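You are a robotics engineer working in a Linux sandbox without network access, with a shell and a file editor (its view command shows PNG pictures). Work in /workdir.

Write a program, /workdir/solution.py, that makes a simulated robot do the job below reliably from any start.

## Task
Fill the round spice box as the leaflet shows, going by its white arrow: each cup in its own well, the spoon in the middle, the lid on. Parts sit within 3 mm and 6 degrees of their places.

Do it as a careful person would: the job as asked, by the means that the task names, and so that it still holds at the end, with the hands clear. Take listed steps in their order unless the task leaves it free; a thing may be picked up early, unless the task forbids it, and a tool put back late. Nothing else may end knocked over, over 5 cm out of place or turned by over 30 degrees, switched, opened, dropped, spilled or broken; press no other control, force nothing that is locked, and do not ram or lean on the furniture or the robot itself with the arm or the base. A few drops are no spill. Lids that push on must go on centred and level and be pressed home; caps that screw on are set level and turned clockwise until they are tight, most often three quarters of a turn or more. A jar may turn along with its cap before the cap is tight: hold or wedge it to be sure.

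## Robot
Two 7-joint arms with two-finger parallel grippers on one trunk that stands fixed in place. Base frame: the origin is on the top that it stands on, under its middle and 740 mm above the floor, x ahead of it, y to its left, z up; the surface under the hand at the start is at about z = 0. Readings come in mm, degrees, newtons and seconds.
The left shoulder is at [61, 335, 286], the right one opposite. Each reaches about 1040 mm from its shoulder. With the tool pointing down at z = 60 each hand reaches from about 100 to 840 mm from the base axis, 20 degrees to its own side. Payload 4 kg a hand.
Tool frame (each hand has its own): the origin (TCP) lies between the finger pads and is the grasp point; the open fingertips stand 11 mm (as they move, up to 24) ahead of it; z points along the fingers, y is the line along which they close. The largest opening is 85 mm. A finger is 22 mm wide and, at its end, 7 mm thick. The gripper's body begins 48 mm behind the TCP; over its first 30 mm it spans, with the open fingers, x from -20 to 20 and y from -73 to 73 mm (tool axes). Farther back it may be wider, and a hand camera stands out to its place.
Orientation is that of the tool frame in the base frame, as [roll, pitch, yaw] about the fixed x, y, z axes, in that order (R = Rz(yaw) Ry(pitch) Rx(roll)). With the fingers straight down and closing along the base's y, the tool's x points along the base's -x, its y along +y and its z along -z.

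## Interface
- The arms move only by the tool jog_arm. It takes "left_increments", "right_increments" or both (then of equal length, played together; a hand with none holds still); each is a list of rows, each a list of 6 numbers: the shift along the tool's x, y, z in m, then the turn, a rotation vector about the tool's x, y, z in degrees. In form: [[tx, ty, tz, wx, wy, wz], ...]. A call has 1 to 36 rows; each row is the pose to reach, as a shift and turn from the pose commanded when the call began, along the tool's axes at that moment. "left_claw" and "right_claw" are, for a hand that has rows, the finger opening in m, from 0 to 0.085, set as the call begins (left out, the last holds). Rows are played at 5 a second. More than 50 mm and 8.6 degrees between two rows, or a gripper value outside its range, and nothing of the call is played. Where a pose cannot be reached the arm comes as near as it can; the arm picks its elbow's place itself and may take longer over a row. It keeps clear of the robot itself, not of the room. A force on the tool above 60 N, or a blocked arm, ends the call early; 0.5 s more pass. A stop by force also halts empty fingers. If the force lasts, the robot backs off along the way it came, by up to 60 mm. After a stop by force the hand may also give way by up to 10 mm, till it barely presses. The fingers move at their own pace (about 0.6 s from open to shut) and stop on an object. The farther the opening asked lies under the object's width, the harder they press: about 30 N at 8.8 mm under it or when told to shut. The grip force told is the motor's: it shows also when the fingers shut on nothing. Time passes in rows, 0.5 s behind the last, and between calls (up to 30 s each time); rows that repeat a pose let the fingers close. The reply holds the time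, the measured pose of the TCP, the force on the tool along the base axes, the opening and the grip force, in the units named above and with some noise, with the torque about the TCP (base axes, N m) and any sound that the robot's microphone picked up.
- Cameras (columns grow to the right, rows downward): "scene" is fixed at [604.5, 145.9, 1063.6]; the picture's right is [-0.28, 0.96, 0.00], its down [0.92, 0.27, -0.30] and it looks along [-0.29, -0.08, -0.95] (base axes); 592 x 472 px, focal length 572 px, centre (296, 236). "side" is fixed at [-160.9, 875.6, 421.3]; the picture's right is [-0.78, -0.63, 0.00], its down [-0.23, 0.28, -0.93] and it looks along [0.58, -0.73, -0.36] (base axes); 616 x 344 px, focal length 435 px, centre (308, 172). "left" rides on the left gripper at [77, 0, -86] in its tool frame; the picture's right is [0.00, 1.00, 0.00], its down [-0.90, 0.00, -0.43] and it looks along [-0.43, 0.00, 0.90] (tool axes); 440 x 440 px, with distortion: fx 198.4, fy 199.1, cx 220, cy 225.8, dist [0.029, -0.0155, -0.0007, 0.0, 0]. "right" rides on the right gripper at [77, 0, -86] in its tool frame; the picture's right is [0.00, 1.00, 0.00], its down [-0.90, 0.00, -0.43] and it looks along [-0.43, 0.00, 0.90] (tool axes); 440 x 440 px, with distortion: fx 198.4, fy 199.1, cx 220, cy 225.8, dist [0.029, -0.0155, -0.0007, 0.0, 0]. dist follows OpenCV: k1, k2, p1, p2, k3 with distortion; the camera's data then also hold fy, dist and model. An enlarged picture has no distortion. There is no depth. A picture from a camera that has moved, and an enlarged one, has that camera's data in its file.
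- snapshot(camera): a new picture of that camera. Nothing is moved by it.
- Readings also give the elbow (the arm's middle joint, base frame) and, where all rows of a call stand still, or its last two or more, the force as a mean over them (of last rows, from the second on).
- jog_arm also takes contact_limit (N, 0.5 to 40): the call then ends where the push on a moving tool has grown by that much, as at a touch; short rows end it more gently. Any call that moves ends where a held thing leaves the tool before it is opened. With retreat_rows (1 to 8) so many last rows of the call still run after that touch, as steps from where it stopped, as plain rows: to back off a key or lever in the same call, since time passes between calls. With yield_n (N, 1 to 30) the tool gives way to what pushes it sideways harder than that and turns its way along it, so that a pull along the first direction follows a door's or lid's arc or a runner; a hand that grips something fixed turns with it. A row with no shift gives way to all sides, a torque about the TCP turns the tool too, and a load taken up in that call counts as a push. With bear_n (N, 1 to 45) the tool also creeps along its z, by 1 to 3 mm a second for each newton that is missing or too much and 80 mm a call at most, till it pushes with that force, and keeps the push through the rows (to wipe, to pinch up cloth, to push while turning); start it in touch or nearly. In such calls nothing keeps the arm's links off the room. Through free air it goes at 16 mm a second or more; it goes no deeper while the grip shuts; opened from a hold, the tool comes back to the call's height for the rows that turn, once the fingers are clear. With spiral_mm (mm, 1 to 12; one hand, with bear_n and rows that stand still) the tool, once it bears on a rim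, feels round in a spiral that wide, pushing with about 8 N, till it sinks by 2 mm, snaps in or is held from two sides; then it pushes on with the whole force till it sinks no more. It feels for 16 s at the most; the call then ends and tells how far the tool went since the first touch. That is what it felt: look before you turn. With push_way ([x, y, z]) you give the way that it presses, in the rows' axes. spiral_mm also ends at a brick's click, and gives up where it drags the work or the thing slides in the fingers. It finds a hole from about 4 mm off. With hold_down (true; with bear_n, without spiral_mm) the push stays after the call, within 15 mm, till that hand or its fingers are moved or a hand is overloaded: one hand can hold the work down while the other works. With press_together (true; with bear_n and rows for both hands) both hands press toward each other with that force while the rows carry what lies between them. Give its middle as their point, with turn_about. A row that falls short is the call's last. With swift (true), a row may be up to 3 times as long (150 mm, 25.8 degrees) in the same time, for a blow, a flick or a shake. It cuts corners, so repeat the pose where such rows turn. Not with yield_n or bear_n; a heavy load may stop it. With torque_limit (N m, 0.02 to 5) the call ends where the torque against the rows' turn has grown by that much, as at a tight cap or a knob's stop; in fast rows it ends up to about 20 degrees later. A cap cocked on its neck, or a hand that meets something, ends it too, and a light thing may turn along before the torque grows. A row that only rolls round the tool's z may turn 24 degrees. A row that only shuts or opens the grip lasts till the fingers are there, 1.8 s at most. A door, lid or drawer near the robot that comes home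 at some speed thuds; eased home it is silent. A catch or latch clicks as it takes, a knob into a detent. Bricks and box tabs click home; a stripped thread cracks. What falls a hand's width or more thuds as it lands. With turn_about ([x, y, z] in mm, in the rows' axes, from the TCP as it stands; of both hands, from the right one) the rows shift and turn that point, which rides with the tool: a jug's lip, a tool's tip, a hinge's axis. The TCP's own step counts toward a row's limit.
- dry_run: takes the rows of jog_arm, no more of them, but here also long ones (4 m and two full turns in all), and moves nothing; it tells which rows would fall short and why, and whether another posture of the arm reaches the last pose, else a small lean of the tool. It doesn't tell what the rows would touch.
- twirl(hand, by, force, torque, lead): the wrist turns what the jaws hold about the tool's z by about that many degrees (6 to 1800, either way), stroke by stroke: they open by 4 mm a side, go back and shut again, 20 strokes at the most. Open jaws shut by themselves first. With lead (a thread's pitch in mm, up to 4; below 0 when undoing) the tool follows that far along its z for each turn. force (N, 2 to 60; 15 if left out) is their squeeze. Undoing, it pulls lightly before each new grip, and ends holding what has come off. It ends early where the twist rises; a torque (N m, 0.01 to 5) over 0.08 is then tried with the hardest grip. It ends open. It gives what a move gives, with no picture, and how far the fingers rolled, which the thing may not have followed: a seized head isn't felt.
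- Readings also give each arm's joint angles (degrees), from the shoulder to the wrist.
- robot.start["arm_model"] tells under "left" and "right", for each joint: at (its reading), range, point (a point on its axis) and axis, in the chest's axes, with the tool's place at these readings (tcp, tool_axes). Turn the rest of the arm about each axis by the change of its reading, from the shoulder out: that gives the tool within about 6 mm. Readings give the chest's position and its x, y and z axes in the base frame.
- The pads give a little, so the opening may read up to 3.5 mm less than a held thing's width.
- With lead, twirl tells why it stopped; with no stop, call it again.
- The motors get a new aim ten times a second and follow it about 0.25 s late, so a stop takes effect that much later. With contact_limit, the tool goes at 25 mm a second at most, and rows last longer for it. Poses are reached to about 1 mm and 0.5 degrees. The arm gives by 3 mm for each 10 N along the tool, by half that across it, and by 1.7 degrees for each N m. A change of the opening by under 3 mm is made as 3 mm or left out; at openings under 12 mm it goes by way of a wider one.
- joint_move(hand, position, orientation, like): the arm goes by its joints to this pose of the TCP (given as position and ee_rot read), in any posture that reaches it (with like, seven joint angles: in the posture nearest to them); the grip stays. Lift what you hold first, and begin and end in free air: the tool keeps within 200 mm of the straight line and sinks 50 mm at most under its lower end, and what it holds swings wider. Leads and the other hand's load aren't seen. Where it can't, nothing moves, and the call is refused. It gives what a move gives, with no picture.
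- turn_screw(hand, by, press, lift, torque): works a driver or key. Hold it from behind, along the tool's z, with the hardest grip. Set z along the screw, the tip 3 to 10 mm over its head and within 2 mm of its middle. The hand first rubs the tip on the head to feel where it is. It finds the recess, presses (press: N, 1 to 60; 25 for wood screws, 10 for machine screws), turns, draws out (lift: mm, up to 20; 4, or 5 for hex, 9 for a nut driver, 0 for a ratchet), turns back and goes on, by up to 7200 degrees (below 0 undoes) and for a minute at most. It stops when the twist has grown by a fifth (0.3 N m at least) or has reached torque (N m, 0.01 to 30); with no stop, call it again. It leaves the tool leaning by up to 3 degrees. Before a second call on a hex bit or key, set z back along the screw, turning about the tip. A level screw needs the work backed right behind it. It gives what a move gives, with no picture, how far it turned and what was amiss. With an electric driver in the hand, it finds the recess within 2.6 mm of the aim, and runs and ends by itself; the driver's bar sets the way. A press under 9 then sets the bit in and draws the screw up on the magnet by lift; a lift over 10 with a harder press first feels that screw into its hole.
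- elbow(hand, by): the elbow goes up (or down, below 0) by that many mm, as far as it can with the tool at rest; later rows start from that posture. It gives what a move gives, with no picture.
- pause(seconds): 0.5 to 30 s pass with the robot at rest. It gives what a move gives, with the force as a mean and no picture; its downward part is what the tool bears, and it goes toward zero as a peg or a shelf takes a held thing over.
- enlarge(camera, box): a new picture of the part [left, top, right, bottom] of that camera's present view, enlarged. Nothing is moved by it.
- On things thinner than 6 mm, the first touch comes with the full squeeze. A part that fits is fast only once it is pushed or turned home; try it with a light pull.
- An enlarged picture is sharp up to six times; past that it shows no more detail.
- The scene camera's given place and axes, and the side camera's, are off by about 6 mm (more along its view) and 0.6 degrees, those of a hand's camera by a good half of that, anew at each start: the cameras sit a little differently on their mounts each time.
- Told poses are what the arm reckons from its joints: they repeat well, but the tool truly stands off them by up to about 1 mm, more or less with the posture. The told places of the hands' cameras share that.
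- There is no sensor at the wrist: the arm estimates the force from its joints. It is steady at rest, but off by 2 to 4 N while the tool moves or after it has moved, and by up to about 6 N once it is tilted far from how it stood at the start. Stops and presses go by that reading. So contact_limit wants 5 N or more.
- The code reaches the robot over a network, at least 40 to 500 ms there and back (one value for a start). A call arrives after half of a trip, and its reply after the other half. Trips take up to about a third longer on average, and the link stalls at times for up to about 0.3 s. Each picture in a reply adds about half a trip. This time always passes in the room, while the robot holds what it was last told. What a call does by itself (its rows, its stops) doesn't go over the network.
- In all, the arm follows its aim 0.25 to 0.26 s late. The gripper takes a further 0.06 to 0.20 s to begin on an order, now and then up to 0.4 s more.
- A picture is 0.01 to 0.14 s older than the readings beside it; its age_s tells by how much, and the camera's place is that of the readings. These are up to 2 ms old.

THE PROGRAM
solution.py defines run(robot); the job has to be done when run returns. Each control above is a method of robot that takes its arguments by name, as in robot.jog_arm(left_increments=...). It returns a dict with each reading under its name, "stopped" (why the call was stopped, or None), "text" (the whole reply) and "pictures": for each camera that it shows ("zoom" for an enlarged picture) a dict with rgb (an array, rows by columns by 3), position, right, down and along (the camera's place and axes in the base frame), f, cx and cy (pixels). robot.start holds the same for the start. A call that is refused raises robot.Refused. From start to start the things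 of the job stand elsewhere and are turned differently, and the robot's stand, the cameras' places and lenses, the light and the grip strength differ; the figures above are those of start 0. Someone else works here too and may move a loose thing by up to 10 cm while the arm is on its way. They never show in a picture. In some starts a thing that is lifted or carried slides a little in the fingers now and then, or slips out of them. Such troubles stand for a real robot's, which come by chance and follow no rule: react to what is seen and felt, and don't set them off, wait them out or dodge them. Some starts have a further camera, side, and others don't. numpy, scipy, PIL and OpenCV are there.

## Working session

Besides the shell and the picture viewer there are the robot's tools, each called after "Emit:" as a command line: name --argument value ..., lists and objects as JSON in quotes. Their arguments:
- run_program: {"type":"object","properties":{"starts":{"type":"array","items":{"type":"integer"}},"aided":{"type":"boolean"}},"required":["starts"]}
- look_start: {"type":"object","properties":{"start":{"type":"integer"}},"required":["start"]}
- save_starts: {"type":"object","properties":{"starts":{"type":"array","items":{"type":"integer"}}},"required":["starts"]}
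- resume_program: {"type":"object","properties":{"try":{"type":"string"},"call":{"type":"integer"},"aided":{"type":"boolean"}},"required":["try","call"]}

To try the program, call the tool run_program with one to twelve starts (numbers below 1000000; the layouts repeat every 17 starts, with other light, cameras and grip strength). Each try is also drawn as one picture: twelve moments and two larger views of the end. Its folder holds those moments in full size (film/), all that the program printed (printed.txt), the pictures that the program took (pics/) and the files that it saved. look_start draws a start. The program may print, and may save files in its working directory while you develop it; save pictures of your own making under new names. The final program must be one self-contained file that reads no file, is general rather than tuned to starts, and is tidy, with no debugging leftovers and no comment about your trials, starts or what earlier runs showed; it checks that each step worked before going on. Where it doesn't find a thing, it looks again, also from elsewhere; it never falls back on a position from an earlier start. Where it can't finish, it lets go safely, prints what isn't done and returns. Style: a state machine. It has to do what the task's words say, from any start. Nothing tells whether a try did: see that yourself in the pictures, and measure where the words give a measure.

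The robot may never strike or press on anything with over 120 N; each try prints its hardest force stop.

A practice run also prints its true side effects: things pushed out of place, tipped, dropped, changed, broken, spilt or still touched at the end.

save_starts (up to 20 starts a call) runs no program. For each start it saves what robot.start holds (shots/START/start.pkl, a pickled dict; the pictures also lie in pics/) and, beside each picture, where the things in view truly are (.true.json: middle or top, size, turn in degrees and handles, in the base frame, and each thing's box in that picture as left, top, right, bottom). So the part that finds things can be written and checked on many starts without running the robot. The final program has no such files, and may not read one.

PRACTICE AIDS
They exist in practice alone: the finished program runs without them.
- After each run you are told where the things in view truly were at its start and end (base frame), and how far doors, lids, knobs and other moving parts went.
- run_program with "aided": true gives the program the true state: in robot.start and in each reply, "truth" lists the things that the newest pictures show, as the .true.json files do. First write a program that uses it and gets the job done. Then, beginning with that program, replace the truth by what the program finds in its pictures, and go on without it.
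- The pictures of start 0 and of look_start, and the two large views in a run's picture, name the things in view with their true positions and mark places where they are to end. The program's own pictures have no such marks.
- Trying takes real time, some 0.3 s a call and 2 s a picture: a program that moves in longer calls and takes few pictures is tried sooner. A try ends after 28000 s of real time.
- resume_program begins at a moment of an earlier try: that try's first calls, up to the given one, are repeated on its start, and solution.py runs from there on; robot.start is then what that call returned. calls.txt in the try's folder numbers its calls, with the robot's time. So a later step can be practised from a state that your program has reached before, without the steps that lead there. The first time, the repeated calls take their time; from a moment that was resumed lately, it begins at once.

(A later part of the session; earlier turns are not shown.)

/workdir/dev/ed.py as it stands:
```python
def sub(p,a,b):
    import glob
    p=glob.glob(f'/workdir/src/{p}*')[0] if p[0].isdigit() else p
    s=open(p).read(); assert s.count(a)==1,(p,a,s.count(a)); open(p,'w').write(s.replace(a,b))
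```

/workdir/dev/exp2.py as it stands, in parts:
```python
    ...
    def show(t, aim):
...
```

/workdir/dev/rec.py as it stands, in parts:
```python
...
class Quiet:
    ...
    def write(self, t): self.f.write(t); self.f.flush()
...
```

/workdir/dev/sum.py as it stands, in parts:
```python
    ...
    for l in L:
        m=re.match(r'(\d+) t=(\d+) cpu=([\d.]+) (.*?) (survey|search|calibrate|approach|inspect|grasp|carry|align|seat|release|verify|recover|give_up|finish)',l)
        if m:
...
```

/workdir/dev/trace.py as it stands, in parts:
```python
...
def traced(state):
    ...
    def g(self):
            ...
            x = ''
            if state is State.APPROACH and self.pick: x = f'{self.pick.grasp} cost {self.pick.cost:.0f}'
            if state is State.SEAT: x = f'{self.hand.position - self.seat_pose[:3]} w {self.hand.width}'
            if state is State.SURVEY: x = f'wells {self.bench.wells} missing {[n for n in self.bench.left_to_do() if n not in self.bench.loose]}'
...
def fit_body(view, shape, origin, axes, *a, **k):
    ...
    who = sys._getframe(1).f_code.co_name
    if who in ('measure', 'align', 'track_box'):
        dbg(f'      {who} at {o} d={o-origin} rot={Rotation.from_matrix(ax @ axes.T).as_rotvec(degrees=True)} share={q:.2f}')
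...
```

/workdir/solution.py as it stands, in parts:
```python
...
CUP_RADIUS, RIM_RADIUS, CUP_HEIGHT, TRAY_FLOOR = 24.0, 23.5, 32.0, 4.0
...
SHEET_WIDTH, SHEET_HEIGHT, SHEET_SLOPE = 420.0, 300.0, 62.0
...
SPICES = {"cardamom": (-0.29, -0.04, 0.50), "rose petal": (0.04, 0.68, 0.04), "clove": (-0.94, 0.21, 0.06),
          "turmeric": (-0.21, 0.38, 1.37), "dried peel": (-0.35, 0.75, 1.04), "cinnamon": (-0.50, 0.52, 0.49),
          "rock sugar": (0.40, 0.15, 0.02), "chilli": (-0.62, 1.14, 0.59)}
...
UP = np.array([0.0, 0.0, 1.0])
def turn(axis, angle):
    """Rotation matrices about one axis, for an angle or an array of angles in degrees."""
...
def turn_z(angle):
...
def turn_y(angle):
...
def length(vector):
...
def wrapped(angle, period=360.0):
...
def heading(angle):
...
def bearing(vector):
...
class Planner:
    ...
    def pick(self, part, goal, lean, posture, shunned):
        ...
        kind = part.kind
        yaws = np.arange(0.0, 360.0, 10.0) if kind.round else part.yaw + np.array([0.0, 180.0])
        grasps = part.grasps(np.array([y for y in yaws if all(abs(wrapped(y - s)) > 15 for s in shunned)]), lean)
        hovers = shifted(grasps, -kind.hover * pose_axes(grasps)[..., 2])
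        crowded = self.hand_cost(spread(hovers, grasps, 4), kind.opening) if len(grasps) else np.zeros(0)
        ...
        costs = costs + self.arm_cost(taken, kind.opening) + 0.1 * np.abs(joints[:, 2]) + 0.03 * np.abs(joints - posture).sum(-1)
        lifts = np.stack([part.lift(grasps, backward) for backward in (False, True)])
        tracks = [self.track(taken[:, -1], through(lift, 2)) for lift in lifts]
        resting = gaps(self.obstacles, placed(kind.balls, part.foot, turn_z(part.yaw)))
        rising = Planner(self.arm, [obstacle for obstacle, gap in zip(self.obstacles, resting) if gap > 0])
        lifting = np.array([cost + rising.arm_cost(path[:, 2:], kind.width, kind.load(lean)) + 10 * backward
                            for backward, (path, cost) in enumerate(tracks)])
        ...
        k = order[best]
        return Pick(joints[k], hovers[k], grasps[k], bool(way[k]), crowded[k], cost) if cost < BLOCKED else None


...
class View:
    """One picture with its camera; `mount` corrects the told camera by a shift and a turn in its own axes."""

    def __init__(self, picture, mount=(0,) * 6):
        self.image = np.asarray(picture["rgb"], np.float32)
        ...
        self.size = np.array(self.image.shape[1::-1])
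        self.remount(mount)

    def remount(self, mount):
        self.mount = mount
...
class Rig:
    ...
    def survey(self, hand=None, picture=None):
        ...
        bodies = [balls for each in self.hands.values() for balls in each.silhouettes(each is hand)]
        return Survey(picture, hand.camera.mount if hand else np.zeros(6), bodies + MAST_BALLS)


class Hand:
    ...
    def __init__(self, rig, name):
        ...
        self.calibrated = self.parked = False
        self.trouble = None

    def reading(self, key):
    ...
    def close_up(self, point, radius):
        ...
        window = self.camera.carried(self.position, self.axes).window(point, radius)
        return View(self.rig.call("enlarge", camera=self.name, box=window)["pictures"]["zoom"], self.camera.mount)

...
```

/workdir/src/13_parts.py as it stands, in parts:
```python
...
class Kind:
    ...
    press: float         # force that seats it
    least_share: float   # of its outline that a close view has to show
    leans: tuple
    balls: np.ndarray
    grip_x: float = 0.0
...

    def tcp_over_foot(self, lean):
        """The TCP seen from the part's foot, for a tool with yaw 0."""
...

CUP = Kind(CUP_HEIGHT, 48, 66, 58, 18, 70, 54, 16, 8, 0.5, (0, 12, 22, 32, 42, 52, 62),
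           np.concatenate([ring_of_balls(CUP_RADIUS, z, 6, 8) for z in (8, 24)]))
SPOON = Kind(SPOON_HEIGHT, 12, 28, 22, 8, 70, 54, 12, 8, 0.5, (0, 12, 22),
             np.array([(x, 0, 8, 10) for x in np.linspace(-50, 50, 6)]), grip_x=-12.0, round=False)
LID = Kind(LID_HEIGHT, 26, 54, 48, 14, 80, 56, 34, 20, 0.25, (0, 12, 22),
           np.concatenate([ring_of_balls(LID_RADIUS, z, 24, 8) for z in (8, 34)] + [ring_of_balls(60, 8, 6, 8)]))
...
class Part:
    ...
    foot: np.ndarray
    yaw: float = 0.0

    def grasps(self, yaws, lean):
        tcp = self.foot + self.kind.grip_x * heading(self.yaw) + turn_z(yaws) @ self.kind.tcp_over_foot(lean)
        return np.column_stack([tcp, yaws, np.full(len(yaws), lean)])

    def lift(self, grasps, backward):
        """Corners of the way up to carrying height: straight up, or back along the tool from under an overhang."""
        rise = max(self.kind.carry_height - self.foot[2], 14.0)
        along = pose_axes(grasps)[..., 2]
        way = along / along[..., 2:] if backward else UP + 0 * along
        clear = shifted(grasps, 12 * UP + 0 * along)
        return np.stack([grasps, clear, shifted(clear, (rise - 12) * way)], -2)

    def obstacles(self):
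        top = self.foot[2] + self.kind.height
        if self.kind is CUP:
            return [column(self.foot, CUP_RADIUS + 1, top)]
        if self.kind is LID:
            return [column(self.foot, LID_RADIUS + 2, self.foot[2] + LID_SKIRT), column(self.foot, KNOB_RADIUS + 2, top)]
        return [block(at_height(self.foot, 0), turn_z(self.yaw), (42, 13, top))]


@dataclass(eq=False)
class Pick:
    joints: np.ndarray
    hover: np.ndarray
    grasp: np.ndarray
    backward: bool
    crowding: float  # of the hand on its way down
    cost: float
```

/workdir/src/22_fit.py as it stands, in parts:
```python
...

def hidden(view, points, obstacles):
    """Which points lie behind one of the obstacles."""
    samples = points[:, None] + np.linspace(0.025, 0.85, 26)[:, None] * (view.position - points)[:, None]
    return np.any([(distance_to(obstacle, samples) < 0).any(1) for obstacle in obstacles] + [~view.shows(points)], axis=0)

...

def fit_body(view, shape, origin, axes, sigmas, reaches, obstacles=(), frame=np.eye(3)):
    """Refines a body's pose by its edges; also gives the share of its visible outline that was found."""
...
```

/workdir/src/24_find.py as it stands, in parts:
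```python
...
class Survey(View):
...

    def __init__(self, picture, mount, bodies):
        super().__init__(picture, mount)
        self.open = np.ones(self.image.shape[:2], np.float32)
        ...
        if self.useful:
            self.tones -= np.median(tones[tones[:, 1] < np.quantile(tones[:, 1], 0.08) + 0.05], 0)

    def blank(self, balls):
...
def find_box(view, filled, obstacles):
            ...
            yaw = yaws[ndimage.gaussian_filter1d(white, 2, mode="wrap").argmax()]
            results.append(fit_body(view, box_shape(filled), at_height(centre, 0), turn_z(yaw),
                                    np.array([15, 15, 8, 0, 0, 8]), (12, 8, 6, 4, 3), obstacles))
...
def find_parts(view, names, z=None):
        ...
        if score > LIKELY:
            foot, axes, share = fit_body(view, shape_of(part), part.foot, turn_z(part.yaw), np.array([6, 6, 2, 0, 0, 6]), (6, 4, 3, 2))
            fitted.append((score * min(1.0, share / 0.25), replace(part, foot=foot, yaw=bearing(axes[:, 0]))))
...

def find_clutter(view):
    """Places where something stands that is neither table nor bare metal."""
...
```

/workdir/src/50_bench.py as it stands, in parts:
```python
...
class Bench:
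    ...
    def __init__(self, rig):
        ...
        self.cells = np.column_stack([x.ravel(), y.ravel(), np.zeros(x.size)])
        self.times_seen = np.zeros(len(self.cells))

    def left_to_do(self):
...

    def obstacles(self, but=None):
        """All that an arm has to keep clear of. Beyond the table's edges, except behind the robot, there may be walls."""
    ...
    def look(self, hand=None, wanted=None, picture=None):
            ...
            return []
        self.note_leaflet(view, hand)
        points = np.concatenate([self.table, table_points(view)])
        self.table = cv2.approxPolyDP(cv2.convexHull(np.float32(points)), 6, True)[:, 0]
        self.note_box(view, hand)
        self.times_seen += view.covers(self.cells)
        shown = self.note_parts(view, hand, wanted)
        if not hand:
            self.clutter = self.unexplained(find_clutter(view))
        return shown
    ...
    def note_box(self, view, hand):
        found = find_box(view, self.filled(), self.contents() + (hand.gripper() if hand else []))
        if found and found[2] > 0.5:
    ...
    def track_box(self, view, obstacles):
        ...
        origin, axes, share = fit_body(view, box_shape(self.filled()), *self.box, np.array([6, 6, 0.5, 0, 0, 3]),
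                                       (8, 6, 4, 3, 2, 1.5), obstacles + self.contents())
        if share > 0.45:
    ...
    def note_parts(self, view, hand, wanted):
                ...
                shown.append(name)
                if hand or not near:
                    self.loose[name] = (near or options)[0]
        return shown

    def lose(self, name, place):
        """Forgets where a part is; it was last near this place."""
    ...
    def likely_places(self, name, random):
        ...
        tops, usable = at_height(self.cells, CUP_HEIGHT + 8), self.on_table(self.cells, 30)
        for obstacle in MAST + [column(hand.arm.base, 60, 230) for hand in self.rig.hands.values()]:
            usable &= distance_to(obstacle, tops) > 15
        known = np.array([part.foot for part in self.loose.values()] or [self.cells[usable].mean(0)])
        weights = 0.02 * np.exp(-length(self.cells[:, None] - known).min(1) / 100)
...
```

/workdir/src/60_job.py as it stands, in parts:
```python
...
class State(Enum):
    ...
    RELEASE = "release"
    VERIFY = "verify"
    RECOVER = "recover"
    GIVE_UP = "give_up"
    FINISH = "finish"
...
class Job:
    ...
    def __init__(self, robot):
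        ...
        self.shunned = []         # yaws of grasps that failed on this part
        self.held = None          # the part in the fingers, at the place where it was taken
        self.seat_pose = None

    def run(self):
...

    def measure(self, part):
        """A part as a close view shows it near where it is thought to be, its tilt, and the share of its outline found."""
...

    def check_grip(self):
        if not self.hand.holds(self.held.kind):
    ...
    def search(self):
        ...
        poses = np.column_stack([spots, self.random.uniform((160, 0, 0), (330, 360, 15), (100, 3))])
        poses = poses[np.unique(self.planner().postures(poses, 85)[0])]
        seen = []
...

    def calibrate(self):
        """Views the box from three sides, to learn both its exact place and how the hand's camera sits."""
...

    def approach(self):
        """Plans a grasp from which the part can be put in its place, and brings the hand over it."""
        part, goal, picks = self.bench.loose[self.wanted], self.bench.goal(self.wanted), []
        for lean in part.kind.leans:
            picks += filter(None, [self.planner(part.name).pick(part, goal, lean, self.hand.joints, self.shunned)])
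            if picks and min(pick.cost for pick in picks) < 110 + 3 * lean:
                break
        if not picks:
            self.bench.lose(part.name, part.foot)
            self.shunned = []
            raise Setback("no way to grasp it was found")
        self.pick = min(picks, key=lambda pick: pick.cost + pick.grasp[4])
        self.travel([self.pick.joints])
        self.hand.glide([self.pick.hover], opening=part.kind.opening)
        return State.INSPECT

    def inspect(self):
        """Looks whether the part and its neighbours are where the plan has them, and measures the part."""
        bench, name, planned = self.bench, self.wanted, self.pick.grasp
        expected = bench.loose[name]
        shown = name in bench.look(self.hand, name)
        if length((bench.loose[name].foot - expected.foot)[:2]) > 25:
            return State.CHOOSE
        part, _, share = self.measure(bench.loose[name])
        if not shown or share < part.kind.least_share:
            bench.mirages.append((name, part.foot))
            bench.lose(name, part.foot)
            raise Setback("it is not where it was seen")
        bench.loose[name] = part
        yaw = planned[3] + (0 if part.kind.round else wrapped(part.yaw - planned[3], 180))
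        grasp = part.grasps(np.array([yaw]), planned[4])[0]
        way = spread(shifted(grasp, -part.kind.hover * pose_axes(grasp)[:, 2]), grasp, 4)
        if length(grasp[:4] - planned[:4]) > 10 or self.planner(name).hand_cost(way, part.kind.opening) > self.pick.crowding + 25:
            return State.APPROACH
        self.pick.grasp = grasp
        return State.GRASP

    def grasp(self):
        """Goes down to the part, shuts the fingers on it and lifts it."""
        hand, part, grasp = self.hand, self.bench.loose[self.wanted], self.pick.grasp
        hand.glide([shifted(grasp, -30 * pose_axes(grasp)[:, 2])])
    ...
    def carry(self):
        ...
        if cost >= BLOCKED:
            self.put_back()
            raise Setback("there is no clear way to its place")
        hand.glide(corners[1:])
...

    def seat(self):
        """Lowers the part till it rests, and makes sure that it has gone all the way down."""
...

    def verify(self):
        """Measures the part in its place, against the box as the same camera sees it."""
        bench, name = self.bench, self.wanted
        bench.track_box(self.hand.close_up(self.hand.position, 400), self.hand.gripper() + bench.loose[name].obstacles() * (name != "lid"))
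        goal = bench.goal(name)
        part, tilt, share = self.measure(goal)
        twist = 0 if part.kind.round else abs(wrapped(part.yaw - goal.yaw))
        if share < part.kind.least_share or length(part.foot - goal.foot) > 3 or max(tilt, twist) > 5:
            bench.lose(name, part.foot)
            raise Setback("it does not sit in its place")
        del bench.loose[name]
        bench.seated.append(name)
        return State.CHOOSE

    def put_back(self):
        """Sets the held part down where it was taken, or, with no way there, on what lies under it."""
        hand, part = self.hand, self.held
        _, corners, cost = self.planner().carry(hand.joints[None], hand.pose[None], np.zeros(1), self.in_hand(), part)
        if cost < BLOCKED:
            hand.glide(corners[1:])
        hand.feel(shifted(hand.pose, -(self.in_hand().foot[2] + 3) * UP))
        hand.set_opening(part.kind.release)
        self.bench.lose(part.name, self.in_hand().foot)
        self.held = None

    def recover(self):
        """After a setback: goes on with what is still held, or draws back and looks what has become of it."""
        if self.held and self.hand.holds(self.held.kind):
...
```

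View /workdir/pics/m.png

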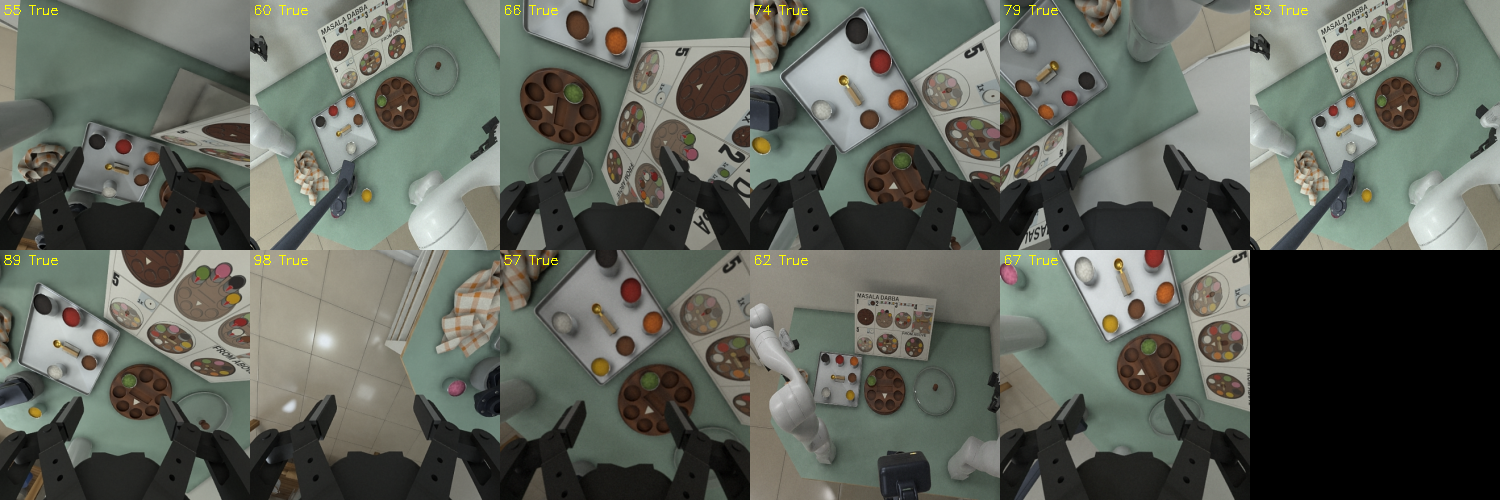

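```bash
cd /workdir; export OMP_NUM_THREADS=1; python - <<'E'
exec(open('/workdir/dev/ed.py').read())
# ---- parts
p='src/13_parts.py'; s=open(p).read()
a=s.index('    def tcp_over_foot'); b=s.index('CUP = Kind(')
s=s[:a]+'''    def grip(self, lean):
        """The point between the pads, in the part's own frame, for a tool that leans this much from the part's axis."""
        lowest = 8 * np.cos(np.radians(lean)) + 11 * np.sin(np.radians(abs(lean)))
        return np.array([self.grip_x, 0.0, self.height - self.overlap + lowest])

    def load(self, lean):
        """The part as balls in the tool frame."""
        axes = tool_axes(0.0, lean)
        return placed(self.balls, (finger_tip(self.width) - 8) * UP - self.grip(lean)[2] * UP @ axes, axes.T)


'''+s[b:]
a=s.index('    yaw: float = 0.0\n'); b=s.index('    def obstacles')
s=s[:a]+'''    yaw: float = 0.0
    pitch: float = 0.0  # by which it is tipped toward its yaw

    @property
    def axes(self):
        return turn_z(self.yaw) @ turn_y(self.pitch)

    @property
    def top(self):
        return self.foot + self.kind.height * self.axes[:, 2]

    def posed(self, foot, axes):
        """This part at a measured pose. A slight tilt, and any roll of the spoon, is left out."""
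        if self.kind.round:
            yaw, pitch = bearing(axes[:, 2]), np.degrees(np.arccos(np.clip(axes[2, 2], -1, 1)))
        else:
            yaw, pitch = bearing(axes[:, 0]), -np.degrees(np.arcsin(axes[2, 0]))
        part = replace(self, yaw=yaw, pitch=pitch * (abs(pitch) > 5))
        return replace(part, foot=foot + self.kind.height * (axes - part.axes)[:, 2])

    def grasp_yaws(self):
        """The tool's yaws at which the pads lie flat enough on the part."""
        turns = np.arange(0.0, 360.0, 10.0 if self.kind.round else 180.0)
        return self.yaw + turns[np.abs(np.sin(np.radians(self.pitch)) * np.sin(np.radians(turns))) < 0.2]

    def grasps(self, yaws, lean):
        """The tool's poses for holding the part, at these yaws and at this lean from the part's axis."""
        leans = lean - np.degrees(np.arctan2(heading(yaws) @ self.axes[:, 2], self.axes[2, 2]))
        tcp = self.foot + self.axes @ self.kind.grip(lean) - (finger_tip(self.kind.width) - 8) * tool_axes(yaws, leans)[..., 2]
        return np.column_stack([tcp, yaws, leans])

    def lifts(self, yaws, lean, backward):
        """Corners of the ways up to carrying height, where the part is set level: straight up, or back along the tool."""
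        grasps, grip = self.grasps(yaws, lean), self.kind.grip(lean)
        foot = self.foot + (self.axes - turn_z(self.yaw)) @ grip
        rise = max(self.kind.carry_height - foot[2], 14.0) + 6 * (self.pitch != 0)
        along = pose_axes(grasps)[..., 2]
        way = 12 * UP + (rise - 12) * (along / along[..., 2:] if backward else UP + 0 * along)
        level = replace(self, foot=foot, pitch=0.0).grasps(yaws, lean)
        return np.stack([grasps, shifted(grasps, 12 * UP + 0 * along), shifted(grasps, way), shifted(level, way)], -2)

'''+s[b:]
s=s.replace('''        top = self.foot[2] + self.kind.height
        if self.kind is CUP:
            return [column(self.foot, CUP_RADIUS + 1, top)]''','''        top = self.top[2]
        if self.kind is CUP:
            return [column(self.foot, CUP_RADIUS + 1, top)]''')
s=s.replace('''    joints: np.ndarray
    hover''','''    """A planned grasp."""
    goal: Part
    lean: float
    joints: np.ndarray
    hover''')
open(p,'w').write(s)
# ---- planner
sub('14','''        yaws = np.arange(0.0, 360.0, 10.0) if kind.round else part.yaw + np.array([0.0, 180.0])
        grasps = part.grasps(np.array([y for y in yaws if all(abs(wrapped(y - s)) > 15 for s in shunned)]), lean)
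''','''        grasps = part.grasps(part.grasp_yaws(), lean)
        grasps = grasps[(np.abs(grasps[:, 4]) < 70) & (np.abs(wrapped(grasps[:, 3:4] - np.array(shunned))) > 15).all(1)]
''')
sub('14','''        lifts = np.stack([part.lift(grasps, backward) for backward in (False, True)])
        tracks = [self.track(taken[:, -1], through(lift, 2)) for lift in lifts]
        resting = gaps(self.obstacles, placed(kind.balls, part.foot, turn_z(part.yaw)))
''','''        lifts = np.stack([part.lifts(grasps[:, 3], lean, backward) for backward in (False, True)])
        count = 2 + int(abs(part.pitch) / 10)
        tracks = [self.track(taken[:, -1], through(lift, count)) for lift in lifts]
        resting = gaps(self.obstacles, placed(kind.balls, part.foot, part.axes))
''')
sub('14','if gap > 0])','if gap > 2])')
sub('14','path[:, 2:], kind.width','path[:, count:], kind.width')
sub('14','return Pick(joints[k]','return Pick(goal, lean, joints[k]')
# ---- fitting: several views, each with what blocks it
sub('20','''        self.remount(mount)

    def remount''','''        self.blocking = list(blocking)
        self.remount(mount)

    def remount''')
sub('20','''    def __init__(self, picture, mount=(0,) * 6):''','''    def __init__(self, picture, mount=(0,) * 6, blocking=()):''')
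sub('20','''    """One picture with its camera; `mount` corrects the told camera by a shift and a turn in its own axes."""''',
'''    """One picture with its camera.

    `mount` corrects the told camera by a shift and a turn in its own axes; `blocking` are obstacles in its way.
    """''')
sub('22','''def hidden(view, points, obstacles):
    """Which points lie behind one of the obstacles."""''','''def hidden(view, points, obstacles):
    """Which points lie outside the picture or behind an obstacle."""''')
sub('22','for obstacle in obstacles] + [~view','for obstacle in (*view.blocking, *obstacles)] + [~view')
p='src/22_fit.py'; s=open(p).read()
a=s.index('def fit_body'); b=s.index('def calibrate')
s=s[:a]+'''def fit_body(views, shape, origin, axes, sigmas, reaches, obstacles=(), frame=np.eye(3)):
    """Refines a body's pose by its edges; also gives the share of its visible outline that was found."""
    change, sigmas = np.zeros(6), np.maximum(sigmas, 1e-3)

    def errors_of(values):
        pose = moved(origin, axes, frame, values)
        return np.concatenate([seen.errors(*pose) for seen in sightings])

    for reach in reaches:
        sightings = [Sighting(view, shape, *moved(origin, axes, frame, change), reach, obstacles) for view in views]
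        weights = np.concatenate([seen.weights for seen in sightings])
        if len(weights) < 12 * len(views):
            return origin, axes, 0.0
        change = robust_fit(errors_of, weights, change, 0.0, sigmas, reach / 2.5)
    close = np.abs(errors_of(change)) < 0.3 + 0.4 * views[0].grain(origin)
    return *moved(origin, axes, frame, change), float(np.mean(close & (weights > 0.25)))


'''+s[b:]
s=s.replace('fit_body(view, shape','fit_body([view], shape'); open(p,'w').write(s)
for p in ('src/24_find.py','src/50_bench.py','src/60_job.py'):
    s=open(p).read().replace('fit_body(view, ','fit_body([view], '); open(p,'w').write(s)
sub('24','''    def __init__(self, picture, mount, bodies):
        super().__init__(picture, mount)''','''    def __init__(self, picture, mount, blocking, bodies):
        super().__init__(picture, mount, blocking)''')
sub('24','''            self.tones -= np.median(tones[tones[:, 1] < np.quantile(tones[:, 1], 0.08) + 0.05], 0)
''','''            self.table_tone = np.median(tones[tones[:, 1] < np.quantile(tones[:, 1], 0.08) + 0.05], 0)
            self.tones -= self.table_tone
''')
sub('24','def find_clutter(view):','''def spice_of(view, part, table_tone):
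    """The spice that a close view shows in a cup."""
    tones = tones_of(view.colours(part.top + circle(10, 12, -2.0)[0] @ part.axes.T)) - table_tone
    return max(SPICES, key=lambda spice: likeness(np.median(tones, 0), SPICES[spice], (0.7, 0.15, 0.2)))


def measure(views, part, tipped=False):
    """A part as close views show it near where it is thought to be, and the share of its outline that they show.

    With `tipped` it is sought at other tilts and heights too.
    """
    guesses, sigmas = [(part.foot, part.axes)], np.array([5, 5, 6, 2, 2, 5])
    if tipped:
        ray = (views[0].position - part.top) / (views[0].position - part.top)[2]
        tilts = [np.eye(3)] + [turn(heading(yaw), tilt) for tilt in part.kind.tilts for yaw in np.arange(0.0, 360.0, 45.0)]
        guesses = [(part.top + rise * ray - part.kind.height * (tilt @ part.axes)[:, 2], tilt @ part.axes) for tilt in tilts for rise in (-12, 0, 14)]
        sigmas = np.array([10, 10, 12, 12, 12, 12])
    fits = [fit_body(views, shape_of(part), *guess, sigmas, (9, 6, 4, 3, 2)[not tipped:]) for guess in guesses]
    foot, axes, share = fit_body(views, shape_of(part), *max(fits, key=lambda fit: fit[2])[:2], sigmas, (4, 3, 2, 1.5, 1))
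    return part.posed(foot, axes), share


def find_clutter(view):''')
sub('13','''    leans: tuple
''','''    leans: tuple         # of the tool, to be tried in turn
    tilts: tuple         # at which it is sought if it does not stand level
''')
sub('13','52, 62),','52, 62), (22, 45),')
sub('13','8, 0.5, (0, 12, 22),','8, 0.5, (0, 12, 22), (15,),')
sub('13','0.25, (0, 12, 22),','0.25, (0, 12, 22), (6, 13),')
sub('40','''np.zeros(6), bodies + MAST_BALLS)''','''np.zeros(6), hand.gripper() if hand else (), bodies + MAST_BALLS)''')
sub('40','''["pictures"]["zoom"], self.camera.mount)''','''["pictures"]["zoom"], self.camera.mount, self.gripper())''')
sub('40','self.trouble = None\n','self.trouble = self.table_tone = None\n')
# ---- bench
sub('50','self.contents() + (hand.gripper() if hand else []))','self.contents())')
sub('50','''        self.note_leaflet(view, hand)
        points''','''        if hand:
            hand.table_tone = view.table_tone
        self.note_leaflet(view, hand)
        points''')
sub('50','''                if hand or not near:
''','''                if not near or (hand and not known.pitch):
''')
sub('50','''        for obstacle in MAST + [column(hand.arm.base, 60, 230) for hand in self.rig.hands.values()]:
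            usable &= distance_to(obstacle, tops) > 15
''','''        solid = MAST + [column(hand.arm.base, 60, 230) for hand in self.rig.hands.values()]
        if self.leaflet:
            yaw = bearing(self.leaflet[1][:, 1])
            solid.append(block(self.leaflet[0] + 280 * heading(yaw), turn_z(yaw), (300, SHEET_WIDTH / 2 + 60, 300)))
        for obstacle in solid:
            usable &= distance_to(obstacle, tops) > 15
''')
sub('50','''        self.times_seen = np.zeros(len(self.cells))
''','''        self.times_seen, self.bare = np.zeros(len(self.cells)), np.zeros(len(self.cells), bool)
''')
sub('50','''        self.times_seen += view.covers(self.cells)
''','''        self.times_seen += view.covers(self.cells)
        around = self.cells[:, None] + np.concatenate([circle(radius, 10)[0] for radius in (20, 45)])
        self.bare |= (view.sees(around) & table_like(view.colours(around, view.tones))).all(1)
''')
sub('50','''    def lose(self, name, place):''','''    def resting_places(self, part):
        """Free places on the bare table, near a part, where it could be set down."""
        cells = self.cells[self.bare]
        room = np.min([distance_to(obstacle, cells + 10 * UP) for obstacle in self.obstacles(part.name)[1:]], 0)
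        for hand in self.rig.hands.values():
            room = np.minimum(room, length(cells - hand.arm.base) - 130)
        cells = cells[room > length(part.kind.balls[:, :2]).max() + 55]
        return [Part(part.name, part.kind, cell, part.yaw) for cell in cells[np.argsort(length(cells - part.foot))[:16:5]]]

    def lose(self, name, place):''')
# ---- job
p='src/60_job.py'; s=open(p).read()
def cut(a,b,new):
    global s
    i=s.index(a); j=s.index(b,i); s=s[:i]+new+s[j:]
cut('    def measure(self, part):','    def check_grip','''    def close_up(self, part):
        return self.hand.close_up(part.top, 130 if part.kind is LID else 55)

    def examine(self, part):
        """The part as the hand's camera measures it, from a second side too unless it stands as thought; None if it is not there."""
        views = [self.close_up(part)]
        found, share = measure(views, part)
        if share < part.kind.sure_share or abs(found.pitch - part.pitch) > 3:
            pose = self.hand.pose
            sides = shifted(pose, np.outer((35, -35), pose_axes(pose)[:, 1]))
            self.hand.glide([sides[self.planner().hand_cost(sides[:, None], self.hand.width).argmin()]])
            views.append(self.close_up(part))
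            self.hand.glide([pose])
            found, share = measure(views, part, tipped=True)
        if share > part.kind.least_share and (part.kind is not CUP or spice_of(views[0], found, self.hand.table_tone) == part.name):
            return found
        return None

    def in_hand(self):
        """The held part where it is now, as far as that is known."""
        foot, axes = self.grip
        return self.held.posed(self.hand.position + self.hand.axes @ foot, self.hand.axes @ axes)

    def note_grip(self, foot, axes):
        self.grip = (foot - self.hand.position) @ self.hand.axes, self.hand.axes.T @ axes

    def bring(self, goals):
        """Carries the held part over the first of these places that it has a clear way to; False if there is none."""
        for goal in goals:
            _, corners, cost = self.planner().carry(self.hand.joints[None], self.hand.pose[None], np.zeros(1), self.in_hand(), goal)
            if cost < BLOCKED:
                self.hand.glide(corners[1:])
                return True
        return False

''')
s=s.replace('''        self.held = None          # the part in the fingers, at the place where it was taken
''','''        self.held = None          # the part in the fingers, at the place where it was taken
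        self.grip = None          # its foot and axes in the tool frame
''').replace('''    VERIFY = "verify"
''','''    VERIFY = "verify"
    SET_DOWN = "set_down"
''')
s=s.replace('''        poses = poses[np.unique(''','''        poses = poses[self.bench.on_table(poses, 20)]
        poses = poses[np.unique(''')
cut('    def approach(self):','    def seat(self):','''    def approach(self):
        """Plans a grasp from which the part can be put in its place, or else set down for a new grasp, and goes there."""
        part, picks = self.bench.loose[self.wanted], []
        for goal in [self.bench.goal(part.name)] + self.bench.resting_places(part):
            for lean in part.kind.leans:
                picks += filter(None, [self.planner(part.name).pick(part, goal, lean, self.hand.joints, self.shunned)])
                if picks and min(pick.cost for pick in picks) < 110 + 3 * lean:
                    break
            if picks:
                self.pick = min(picks, key=lambda pick: pick.cost + pick.lean)
                self.travel([self.pick.joints])
                self.hand.glide([self.pick.hover], opening=part.kind.opening)
                return State.INSPECT
        self.bench.lose(part.name, part.foot)
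        self.shunned = []
        raise Setback("no way to grasp it was found")

    def inspect(self):
        """Looks whether the part and its neighbours are where the plan has them, and measures the part."""
        bench, name, pick = self.bench, self.wanted, self.pick
        expected = bench.loose[name]
        bench.look(self.hand, name)
        if length((bench.loose[name].top - expected.top)[:2]) > 25:
            return State.CHOOSE
        part = self.examine(bench.loose[name])
        if not part:
            bench.mirages.append((name, expected.foot))
            bench.lose(name, expected.foot)
            raise Setback("it is not where it was seen")
        bench.loose[name], yaws = part, part.grasp_yaws()
        turn_needed = wrapped(yaws - pick.grasp[3])[np.abs(wrapped(yaws - pick.grasp[3])).argmin()]
        grasp = part.grasps(pick.grasp[3:4] + turn_needed * (not part.kind.round or abs(turn_needed) > 5), pick.lean)[0]
        way = spread(shifted(grasp, -part.kind.hover * pose_axes(grasp)[:, 2]), grasp, 4)
        if length(grasp - pick.grasp) > 10 or self.planner(name).hand_cost(way, part.kind.opening) > pick.crowding + 25:
            return State.APPROACH
        pick.grasp = grasp
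        return State.GRASP

    def grasp(self):
        """Goes down to the part, shuts the fingers on it and lifts it."""
        hand, part, grasp = self.hand, self.bench.loose[self.wanted], self.pick.grasp
        hand.glide([shifted(grasp, -30 * pose_axes(grasp)[:, 2])])
        hand.feel(grasp)
        if length(hand.position - grasp[:3]) > 4:
            self.shunned.append(grasp[3])
            raise Setback("the fingers met something on their way down")
        hand.set_opening(part.kind.width - 10)
        if not hand.holds(part.kind):
            hand.set_opening(part.kind.opening)
            raise Setback("the fingers did not get hold of it")
        self.held = self.bench.loose.pop(part.name)
        self.note_grip(part.foot, part.axes)
        hand.glide(part.lifts(grasp[3:4], self.pick.lean, self.pick.backward)[0, 1:], stride=12)
        return State.CARRY

    def carry(self):
        """Brings the part over its place."""
        self.check_grip()
        return State.ALIGN if self.bring([self.bench.goal(self.wanted)]) else State.SET_DOWN

    def align(self):
        """Measures the box and the held part with the same camera, and works out the tool's pose for seating it."""
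        self.check_grip()
        hand, bench, part = self.hand, self.bench, self.in_hand()
        pose, shadow = hand.pose, [] if part.kind is LID else [rod(part.foot + 8 * UP, part.foot + 24 * UP, 33)]
        view = hand.close_up(hand.position, 400)
        if not bench.track_box(view, shadow):
            bench.look(hand)
            if not bench.track_box(view, shadow):
                bench.look()
                return State.CARRY
        goal = bench.goal(part.name)
        if length((goal.foot - part.foot)[:2]) > 15 or (not part.kind.round and abs(wrapped(goal.yaw - part.yaw)) > 8):
            return State.CARRY
        views, frame = [view if part.kind is LID else self.close_up(part)], turn_z(pose[3])
        foot, axes = part.foot, part.axes
        for _ in range(2):
            foot, axes, share = fit_body(views, shape_of(part, True), foot, axes, np.array([4, 0.7, 4, 1, 6, 1]), (6, 4, 3, 2, 1.5, 1), frame=frame)
        if share < part.kind.least_share:
            foot, axes = part.foot, part.axes
        self.note_grip(foot, axes)
        pitch = np.degrees(np.arctan2(frame[:, 0] @ axes[:, 2], axes[2, 2]))
        yaw = pose[3] + (0 if part.kind.round else wrapped(goal.yaw - bearing(axes[:, 0])))
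        lean = pose[4] + pitch * (abs(pitch) > 2)
        self.seat_pose = np.append(goal.foot - tool_axes(yaw, lean) @ self.grip[0], [yaw, lean])
        return State.SEAT

''')
cut('    def verify(self):','    def recover(self):','''    def verify(self):
        """Measures the part in its place, against the box as the same camera sees it."""
        bench, name = self.bench, self.wanted
        bench.track_box(self.hand.close_up(self.hand.position, 400), [] if name == "lid" else bench.loose[name].obstacles())
        goal = bench.goal(name)
        part = self.examine(goal)
        if not part:
            bench.lose(name, goal.foot)
            raise Setback("it is not in its place")
        if length(part.foot - goal.foot) > 3 or part.pitch or (not part.kind.round and abs(wrapped(part.yaw - goal.yaw)) > 5):
            bench.loose[name] = part
            raise Setback("it does not sit well in its place")
        del bench.loose[name]
        bench.seated.append(name)
        return State.CHOOSE

    def set_down(self):
        """Sets the held part down on a free place or, with no way to one, on what lies under it."""
        self.bring(self.bench.resting_places(self.in_hand()))
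        self.hand.feel(shifted(self.hand.pose, -(self.in_hand().foot[2] + 5) * UP))
        part, self.held = self.in_hand(), None
        self.bench.loose[part.name] = part
        self.hand.set_opening(part.kind.release)
        self.retreat(60)
        return State.CHOOSE

''')
s=s.replace('''            self.put_back()
        if self.hand.position[2] < 160:''','''            self.set_down()
        elif self.hand.position[2] < 160:''')
open(p,'w').write(s)
sub('13','''    least_share: float   # of its outline that a close view has to show
''','''    least_share: float   # of its outline that close views have to show
    sure_share: float    # of its outline that makes a second view needless
''')
sub('13','16, 8, 0.5,','16, 8, 0.5, 0.7,'); sub('13','12, 8, 0.5,','12, 8, 0.5, 0.75,'); sub('13','20, 0.25,','20, 0.25, 0.5,')
sub('dev/trace.py','''    if who in ('measure', 'align', 'track_box'):''','''    if who in ('measure', 'align', 'track_box') and not (who == 'measure' and a[1][0] != 4):''')
sub('dev/trace.py','''            if state is State.SEAT:''','''            if state is State.INSPECT and self.wanted in self.bench.loose: p = self.bench.loose[self.wanted]; x = f'{p.foot} yaw {p.yaw:.0f} pitch {p.pitch:.0f}'
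            if state is State.SEAT:''')
sub('dev/trace.py',"cost {self.pick.cost:.0f}'","lean {self.pick.lean} cost {self.pick.cost:.0f}'")
sub('dev/sum.py','|recover|','|set_down|recover|')
E
cat > dev/inj_drop.py <<'E'

def inject():
    """Drops every part once, at a random place on its way."""
    rng = np.random.default_rng(); done = set(); bring = Job.bring
    def dropping(self, goals):
        if self.wanted in done: return bring(self, goals)
        done.add(self.wanted)
        _, corners, cost = self.planner().carry(self.hand.joints[None], self.hand.pose[None], np.zeros(1), self.in_hand(), goals[0])
        if cost >= BLOCKED: return False
        path = through(corners, 40); k = rng.integers(5, len(path))
        self.hand.glide([path[k]]); self.hand.set_opening(self.held.kind.release)
        r = self.rig.call('snapshot', camera='scene'); r2 = self.rig.call('snapshot', camera=self.hand.name)
        key = {'spoon': 'spice spoon', 'lid': 'clear lid'}.get(self.wanted, self.wanted + ' cup')
        t = [t for t in r.get('truth', []) + r2.get('truth', []) if t['name'] == key][-1:]
        raise Setback(f'DROP {k/len(path):.1f} ' + ' '.join(f"{t['centre']} tilt {t.get('tilt')}" for t in t))
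    Job.bring = dropping
E
python dev/tb.py 0,6 && cat src/*.py dev/trace.py dev/inj_drop.py > solution.py
```

```text
0 6.6s read True box 4 miss [] bad {}
6 6.8s read True box 4 miss ['rose petal'] bad {}
```

Emit:
run_program --starts '[6,11,7]' --aided true

```text
start 6: the program ran to its end; ended at 271 s after 81 calls; force stops 0; side effects: none; picture: runs/014_start6/film.png
truly, at the start (base frame, mm): spice box middle [374.0, -144.0, 10.0], turned -49.0 degrees; turmeric cup middle [-16.0, -101.0, 16.0], turned 115.0 degrees; clove cup middle [188.0, 194.0, 20.0], turned -45.0 degrees; rose petal cup middle [-106.0, 14.0, 16.0], turned -35.0 degrees; cardamom cup middle [130.0, 136.0, 20.0], turned -45.0 degrees; chilli cup middle [247.0, 148.0, 20.0], turned -28.0 degrees; rock sugar cup middle [130.0, 20.0, 20.0], turned -45.0 degrees; cinnamon cup middle [246.0, 20.0, 20.0], turned -45.0 degrees; dried peel cup middle [304.0, 78.0, 20.0], turned -45.0 degrees; spice spoon middle [188.0, 78.0, 18.0], turned -45.0 degrees; clear lid middle [570.0, -304.0, 31.0], turned -45.0 degrees; spice box leaflet middle [543.0, 51.0, 133.0], turned -45.0 degrees; cup tray middle [188.0, 78.0, 7.0], turned -45.0 degrees
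truly, at the end (base frame, mm): spice box middle [374.0, -144.0, 10.0], turned -49.0 degrees; turmeric cup middle [-16.0, -101.0, 16.0], turned 115.0 degrees; clove cup middle [188.0, 194.0, 20.0], turned -45.0 degrees; rose petal cup middle [-106.0, 14.0, 16.0], turned -35.0 degrees; cardamom cup middle [254.0, 94.0, 28.0], turned -46.0 degrees; chilli cup middle [247.0, 148.0, 20.0], turned -28.0 degrees; rock sugar cup middle [130.0, 20.0, 20.0], turned -45.0 degrees; cinnamon cup middle [246.0, 20.0, 20.0], turned -45.0 degrees; dried peel cup middle [304.0, 78.0, 20.0], turned -45.0 degrees; spice spoon middle [188.0, 78.0, 18.0], turned -45.0 degrees; clear lid middle [570.0, -304.0, 31.0], turned -45.0 degrees
cardamom: DROP 0.4 [254.0, 94.0, 28.0] tilt 90
Not done: cardamom, rose petal, clove, turmeric, dried peel, cinnamon, rock sugar, chilli, spoon, lid

start 11: the program ran to its end; ended at 477 s after 181 calls; force stops 0; side effects: none; picture: runs/014_start11/film.png
truly, at the start (base frame, mm): spice box middle [358.0, 58.0, 10.0], turned -86.0 degrees; turmeric cup middle [306.0, 240.0, 20.0], turned -90.0 degrees; clove cup middle [470.0, 404.0, 20.0], turned -90.0 degrees; rose petal cup middle [128.0, 455.0, 16.0], turned 115.0 degrees; cardamom cup middle [388.0, 404.0, 20.0], turned -90.0 degrees; chilli cup middle [470.0, 322.0, 20.0], turned -90.0 degrees; rock sugar cup middle [306.0, 372.0, 20.0], turned 176.0 degrees; cinnamon cup middle [388.0, 240.0, 20.0], turned -90.0 degrees; dried peel cup middle [470.0, 240.0, 20.0], turned -90.0 degrees; spice spoon middle [388.0, 322.0, 18.0], turned -90.0 degrees; clear lid middle [379.0, -212.0, 31.0], turned -81.0 degrees; napkin middle [315.0, 543.0, 20.0], its own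 corners [[324.0, 557.0, 1.0], [218.0, 487.0, 3.0], [215.0, 583.0, 8.0], [319.0, 518.0, 54.0]], 19% lying open; spice box leaflet middle [621.0, 35.0, 133.0], turned -90.0 degrees; cup tray middle [388.0, 322.0, 7.0], turned -90.0 degrees; letter p tile middle [536.0, 569.0, -159.0], turned -90.0 degrees; letter h tile middle [598.0, 569.0, -159.0], turned -90.0 degrees
truly, at the end (base frame, mm): spice box middle [357.0, 57.0, 10.0], turned -87.0 degrees; turmeric cup middle [306.0, 240.0, 20.0], turned -90.0 degrees; clove cup middle [420.0, 276.0, 28.0], turned -39.0 degrees; rose petal cup middle [428.0, 91.0, 24.0], turned 21.0 degrees; cardamom cup middle [384.0, 131.0, 24.0], turned -126.0 degrees; chilli cup middle [470.0, 323.0, 20.0], turned -90.0 degrees; rock sugar cup middle [316.0, 315.0, 20.0], turned 176.0 degrees; cinnamon cup middle [388.0, 240.0, 20.0], turned -90.0 degrees; dried peel cup middle [471.0, 237.0, 20.0], turned -88.0 degrees; spice spoon middle [387.0, 322.0, 18.0], turned -94.0 degrees; clear lid middle [379.0, -212.0, 31.0], turned -81.0 degrees; napkin middle [315.0, 543.0, 20.0], its own corners [[324.0, 557.0, 1.0], [218.0, 487.0, 3.0], [215.0, 583.0, 8.0], [319.0, 518.0, 54.0]], 19% lying open; cup tray middle [388.0, 322.0, 7.0], turned -90.0 degrees
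cardamom: stopped in row 7 (left hand): the held thing left the tool; the commanded pose is now the measured one
cardamom: DROP 0.7 [381.0, 188.0, 27.0] tilt 36
rose petal: DROP 0.6 [252.0, 167.0, 16.0] tilt 0
rose petal: stopped in row 4 (left hand): the held thing left the tool; the commanded pose is now the measured one
clove: DROP 0.2 [420.0, 276.0, 28.0] tilt 90
Not done: clove, turmeric, dried peel, cinnamon, rock sugar, chilli, spoon, lid

start 7: the program ran to its end; ended at 213 s after 76 calls; force stops 0; side effects: none; picture: runs/014_start7/film.png
truly, at the start (base frame, mm): spice box middle [374.0, -53.0, 10.0], turned -97.0 degrees; turmeric cup middle [306.0, 140.0, 20.0], turned -90.0 degrees; clove cup middle [470.0, 304.0, 20.0], turned -90.0 degrees; rose petal cup middle [177.0, 357.0, 16.0], turned -173.0 degrees; cardamom cup middle [388.0, 304.0, 20.0], turned -90.0 degrees; chilli cup middle [470.0, 222.0, 20.0], turned -90.0 degrees; rock sugar cup middle [298.0, 270.0, 20.0], turned -150.0 degrees; cinnamon cup middle [404.0, 125.0, 20.0], turned -11.0 degrees; dried peel cup middle [470.0, 140.0, 20.0], turned -90.0 degrees; spice spoon middle [388.0, 222.0, 18.0], turned -90.0 degrees; clear lid middle [386.0, -316.0, 31.0], turned -88.0 degrees; cup tray middle [388.0, 222.0, 7.0], turned -90.0 degrees; napkin middle [315.0, 443.0, 20.0], its own corners [[324.0, 457.0, 1.0], [218.0, 387.0, 3.0], [215.0, 483.0, 8.0], [319.0, 418.0, 54.0]], 19% lying open; spice box leaflet middle [632.0, -29.0, 133.0], turned -90.0 degrees
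truly, at the end (base frame, mm): spice box middle [374.0, -53.0, 10.0], turned -97.0 degrees; turmeric cup middle [306.0, 140.0, 20.0], turned -90.0 degrees; clove cup middle [470.0, 304.0, 20.0], turned -90.0 degrees; rose petal cup middle [177.0, 357.0, 16.0], turned -173.0 degrees; cardamom cup middle [420.0, 294.0, 28.0], turned -9.0 degrees; chilli cup middle [470.0, 222.0, 20.0], turned -90.0 degrees; rock sugar cup middle [298.0, 270.0, 20.0], turned -150.0 degrees; cinnamon cup middle [404.0, 125.0, 20.0], turned -11.0 degrees; dried peel cup middle [470.0, 140.0, 20.0], turned -90.0 degrees; spice spoon middle [388.0, 222.0, 18.0], turned -87.0 degrees; clear lid middle [386.0, -316.0, 31.0], turned -88.0 degrees; napkin middle [315.0, 443.0, 20.0], its own corners [[324.0, 457.0, 1.0], [218.0, 387.0, 3.0], [215.0, 483.0, 8.0], [319.0, 418.0, 54.0]], 19% lying open; cup tray middle [388.0, 222.0, 7.0], turned -90.0 degrees
cardamom: DROP 0.2 [420.0, 294.0, 28.0] tilt 90
Not done: cardamom, rose petal, clove, turmeric, dried peel, cinnamon, rock sugar, chilli, spoon, lid
```

```bash
cd /workdir; wc -l src/*.py dev/*.py; ls runs | tail -20
```

```text
    16 src/00_head.py
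    24 src/05_const.py
   127 src/10_kin.py
   108 src/12_room.py
   114 src/13_parts.py
   189 src/14_plan.py
    73 src/20_view.py
   139 src/22_fit.py
    54 src/23_shapes.py
   279 src/24_find.py
   176 src/40_hand.py
   166 src/50_bench.py
   359 src/60_job.py
    49 dev/ba.py
    19 dev/cal.py
     4 dev/ed.py
    59 dev/exp1.py
    32 dev/exp2.py
   104 dev/exp3.py
    20 dev/ik1.py
    16 dev/inj_drop.py
    31 dev/kin.py
    21 dev/lib.py
    14 dev/mont.py
    23 dev/rec.py
    10 dev/sh.py
    10 dev/show.py
    13 dev/sum.py
    15 dev/t1.py
    18 dev/t2.py
    60 dev/t3.py
    26 dev/t4.py
    19 dev/t5.py
    22 dev/t6.py
    10 dev/t7.py
     7 dev/t8.py
     5 dev/t9.py
    17 dev/tb.py
    20 dev/tc.py
    37 dev/tf.py
    26 dev/th.py
    17 dev/tp.py
    35 dev/tplan.py
    53 dev/trace.py
    14 dev/tw.py
    26 dev/tw2.py
    18 dev/tw3.py
    17 dev/tw4.py
    31 dev/vis.py
  2742 total
011_start0
011_start1
011_start2
011_start4
011_start5
011_start6
012_start4
013_start10
013_start11
013_start12
013_start14
013_start15
013_start16
013_start5
013_start6
013_start7
013_start8
014_start11
014_start6
014_start7
```

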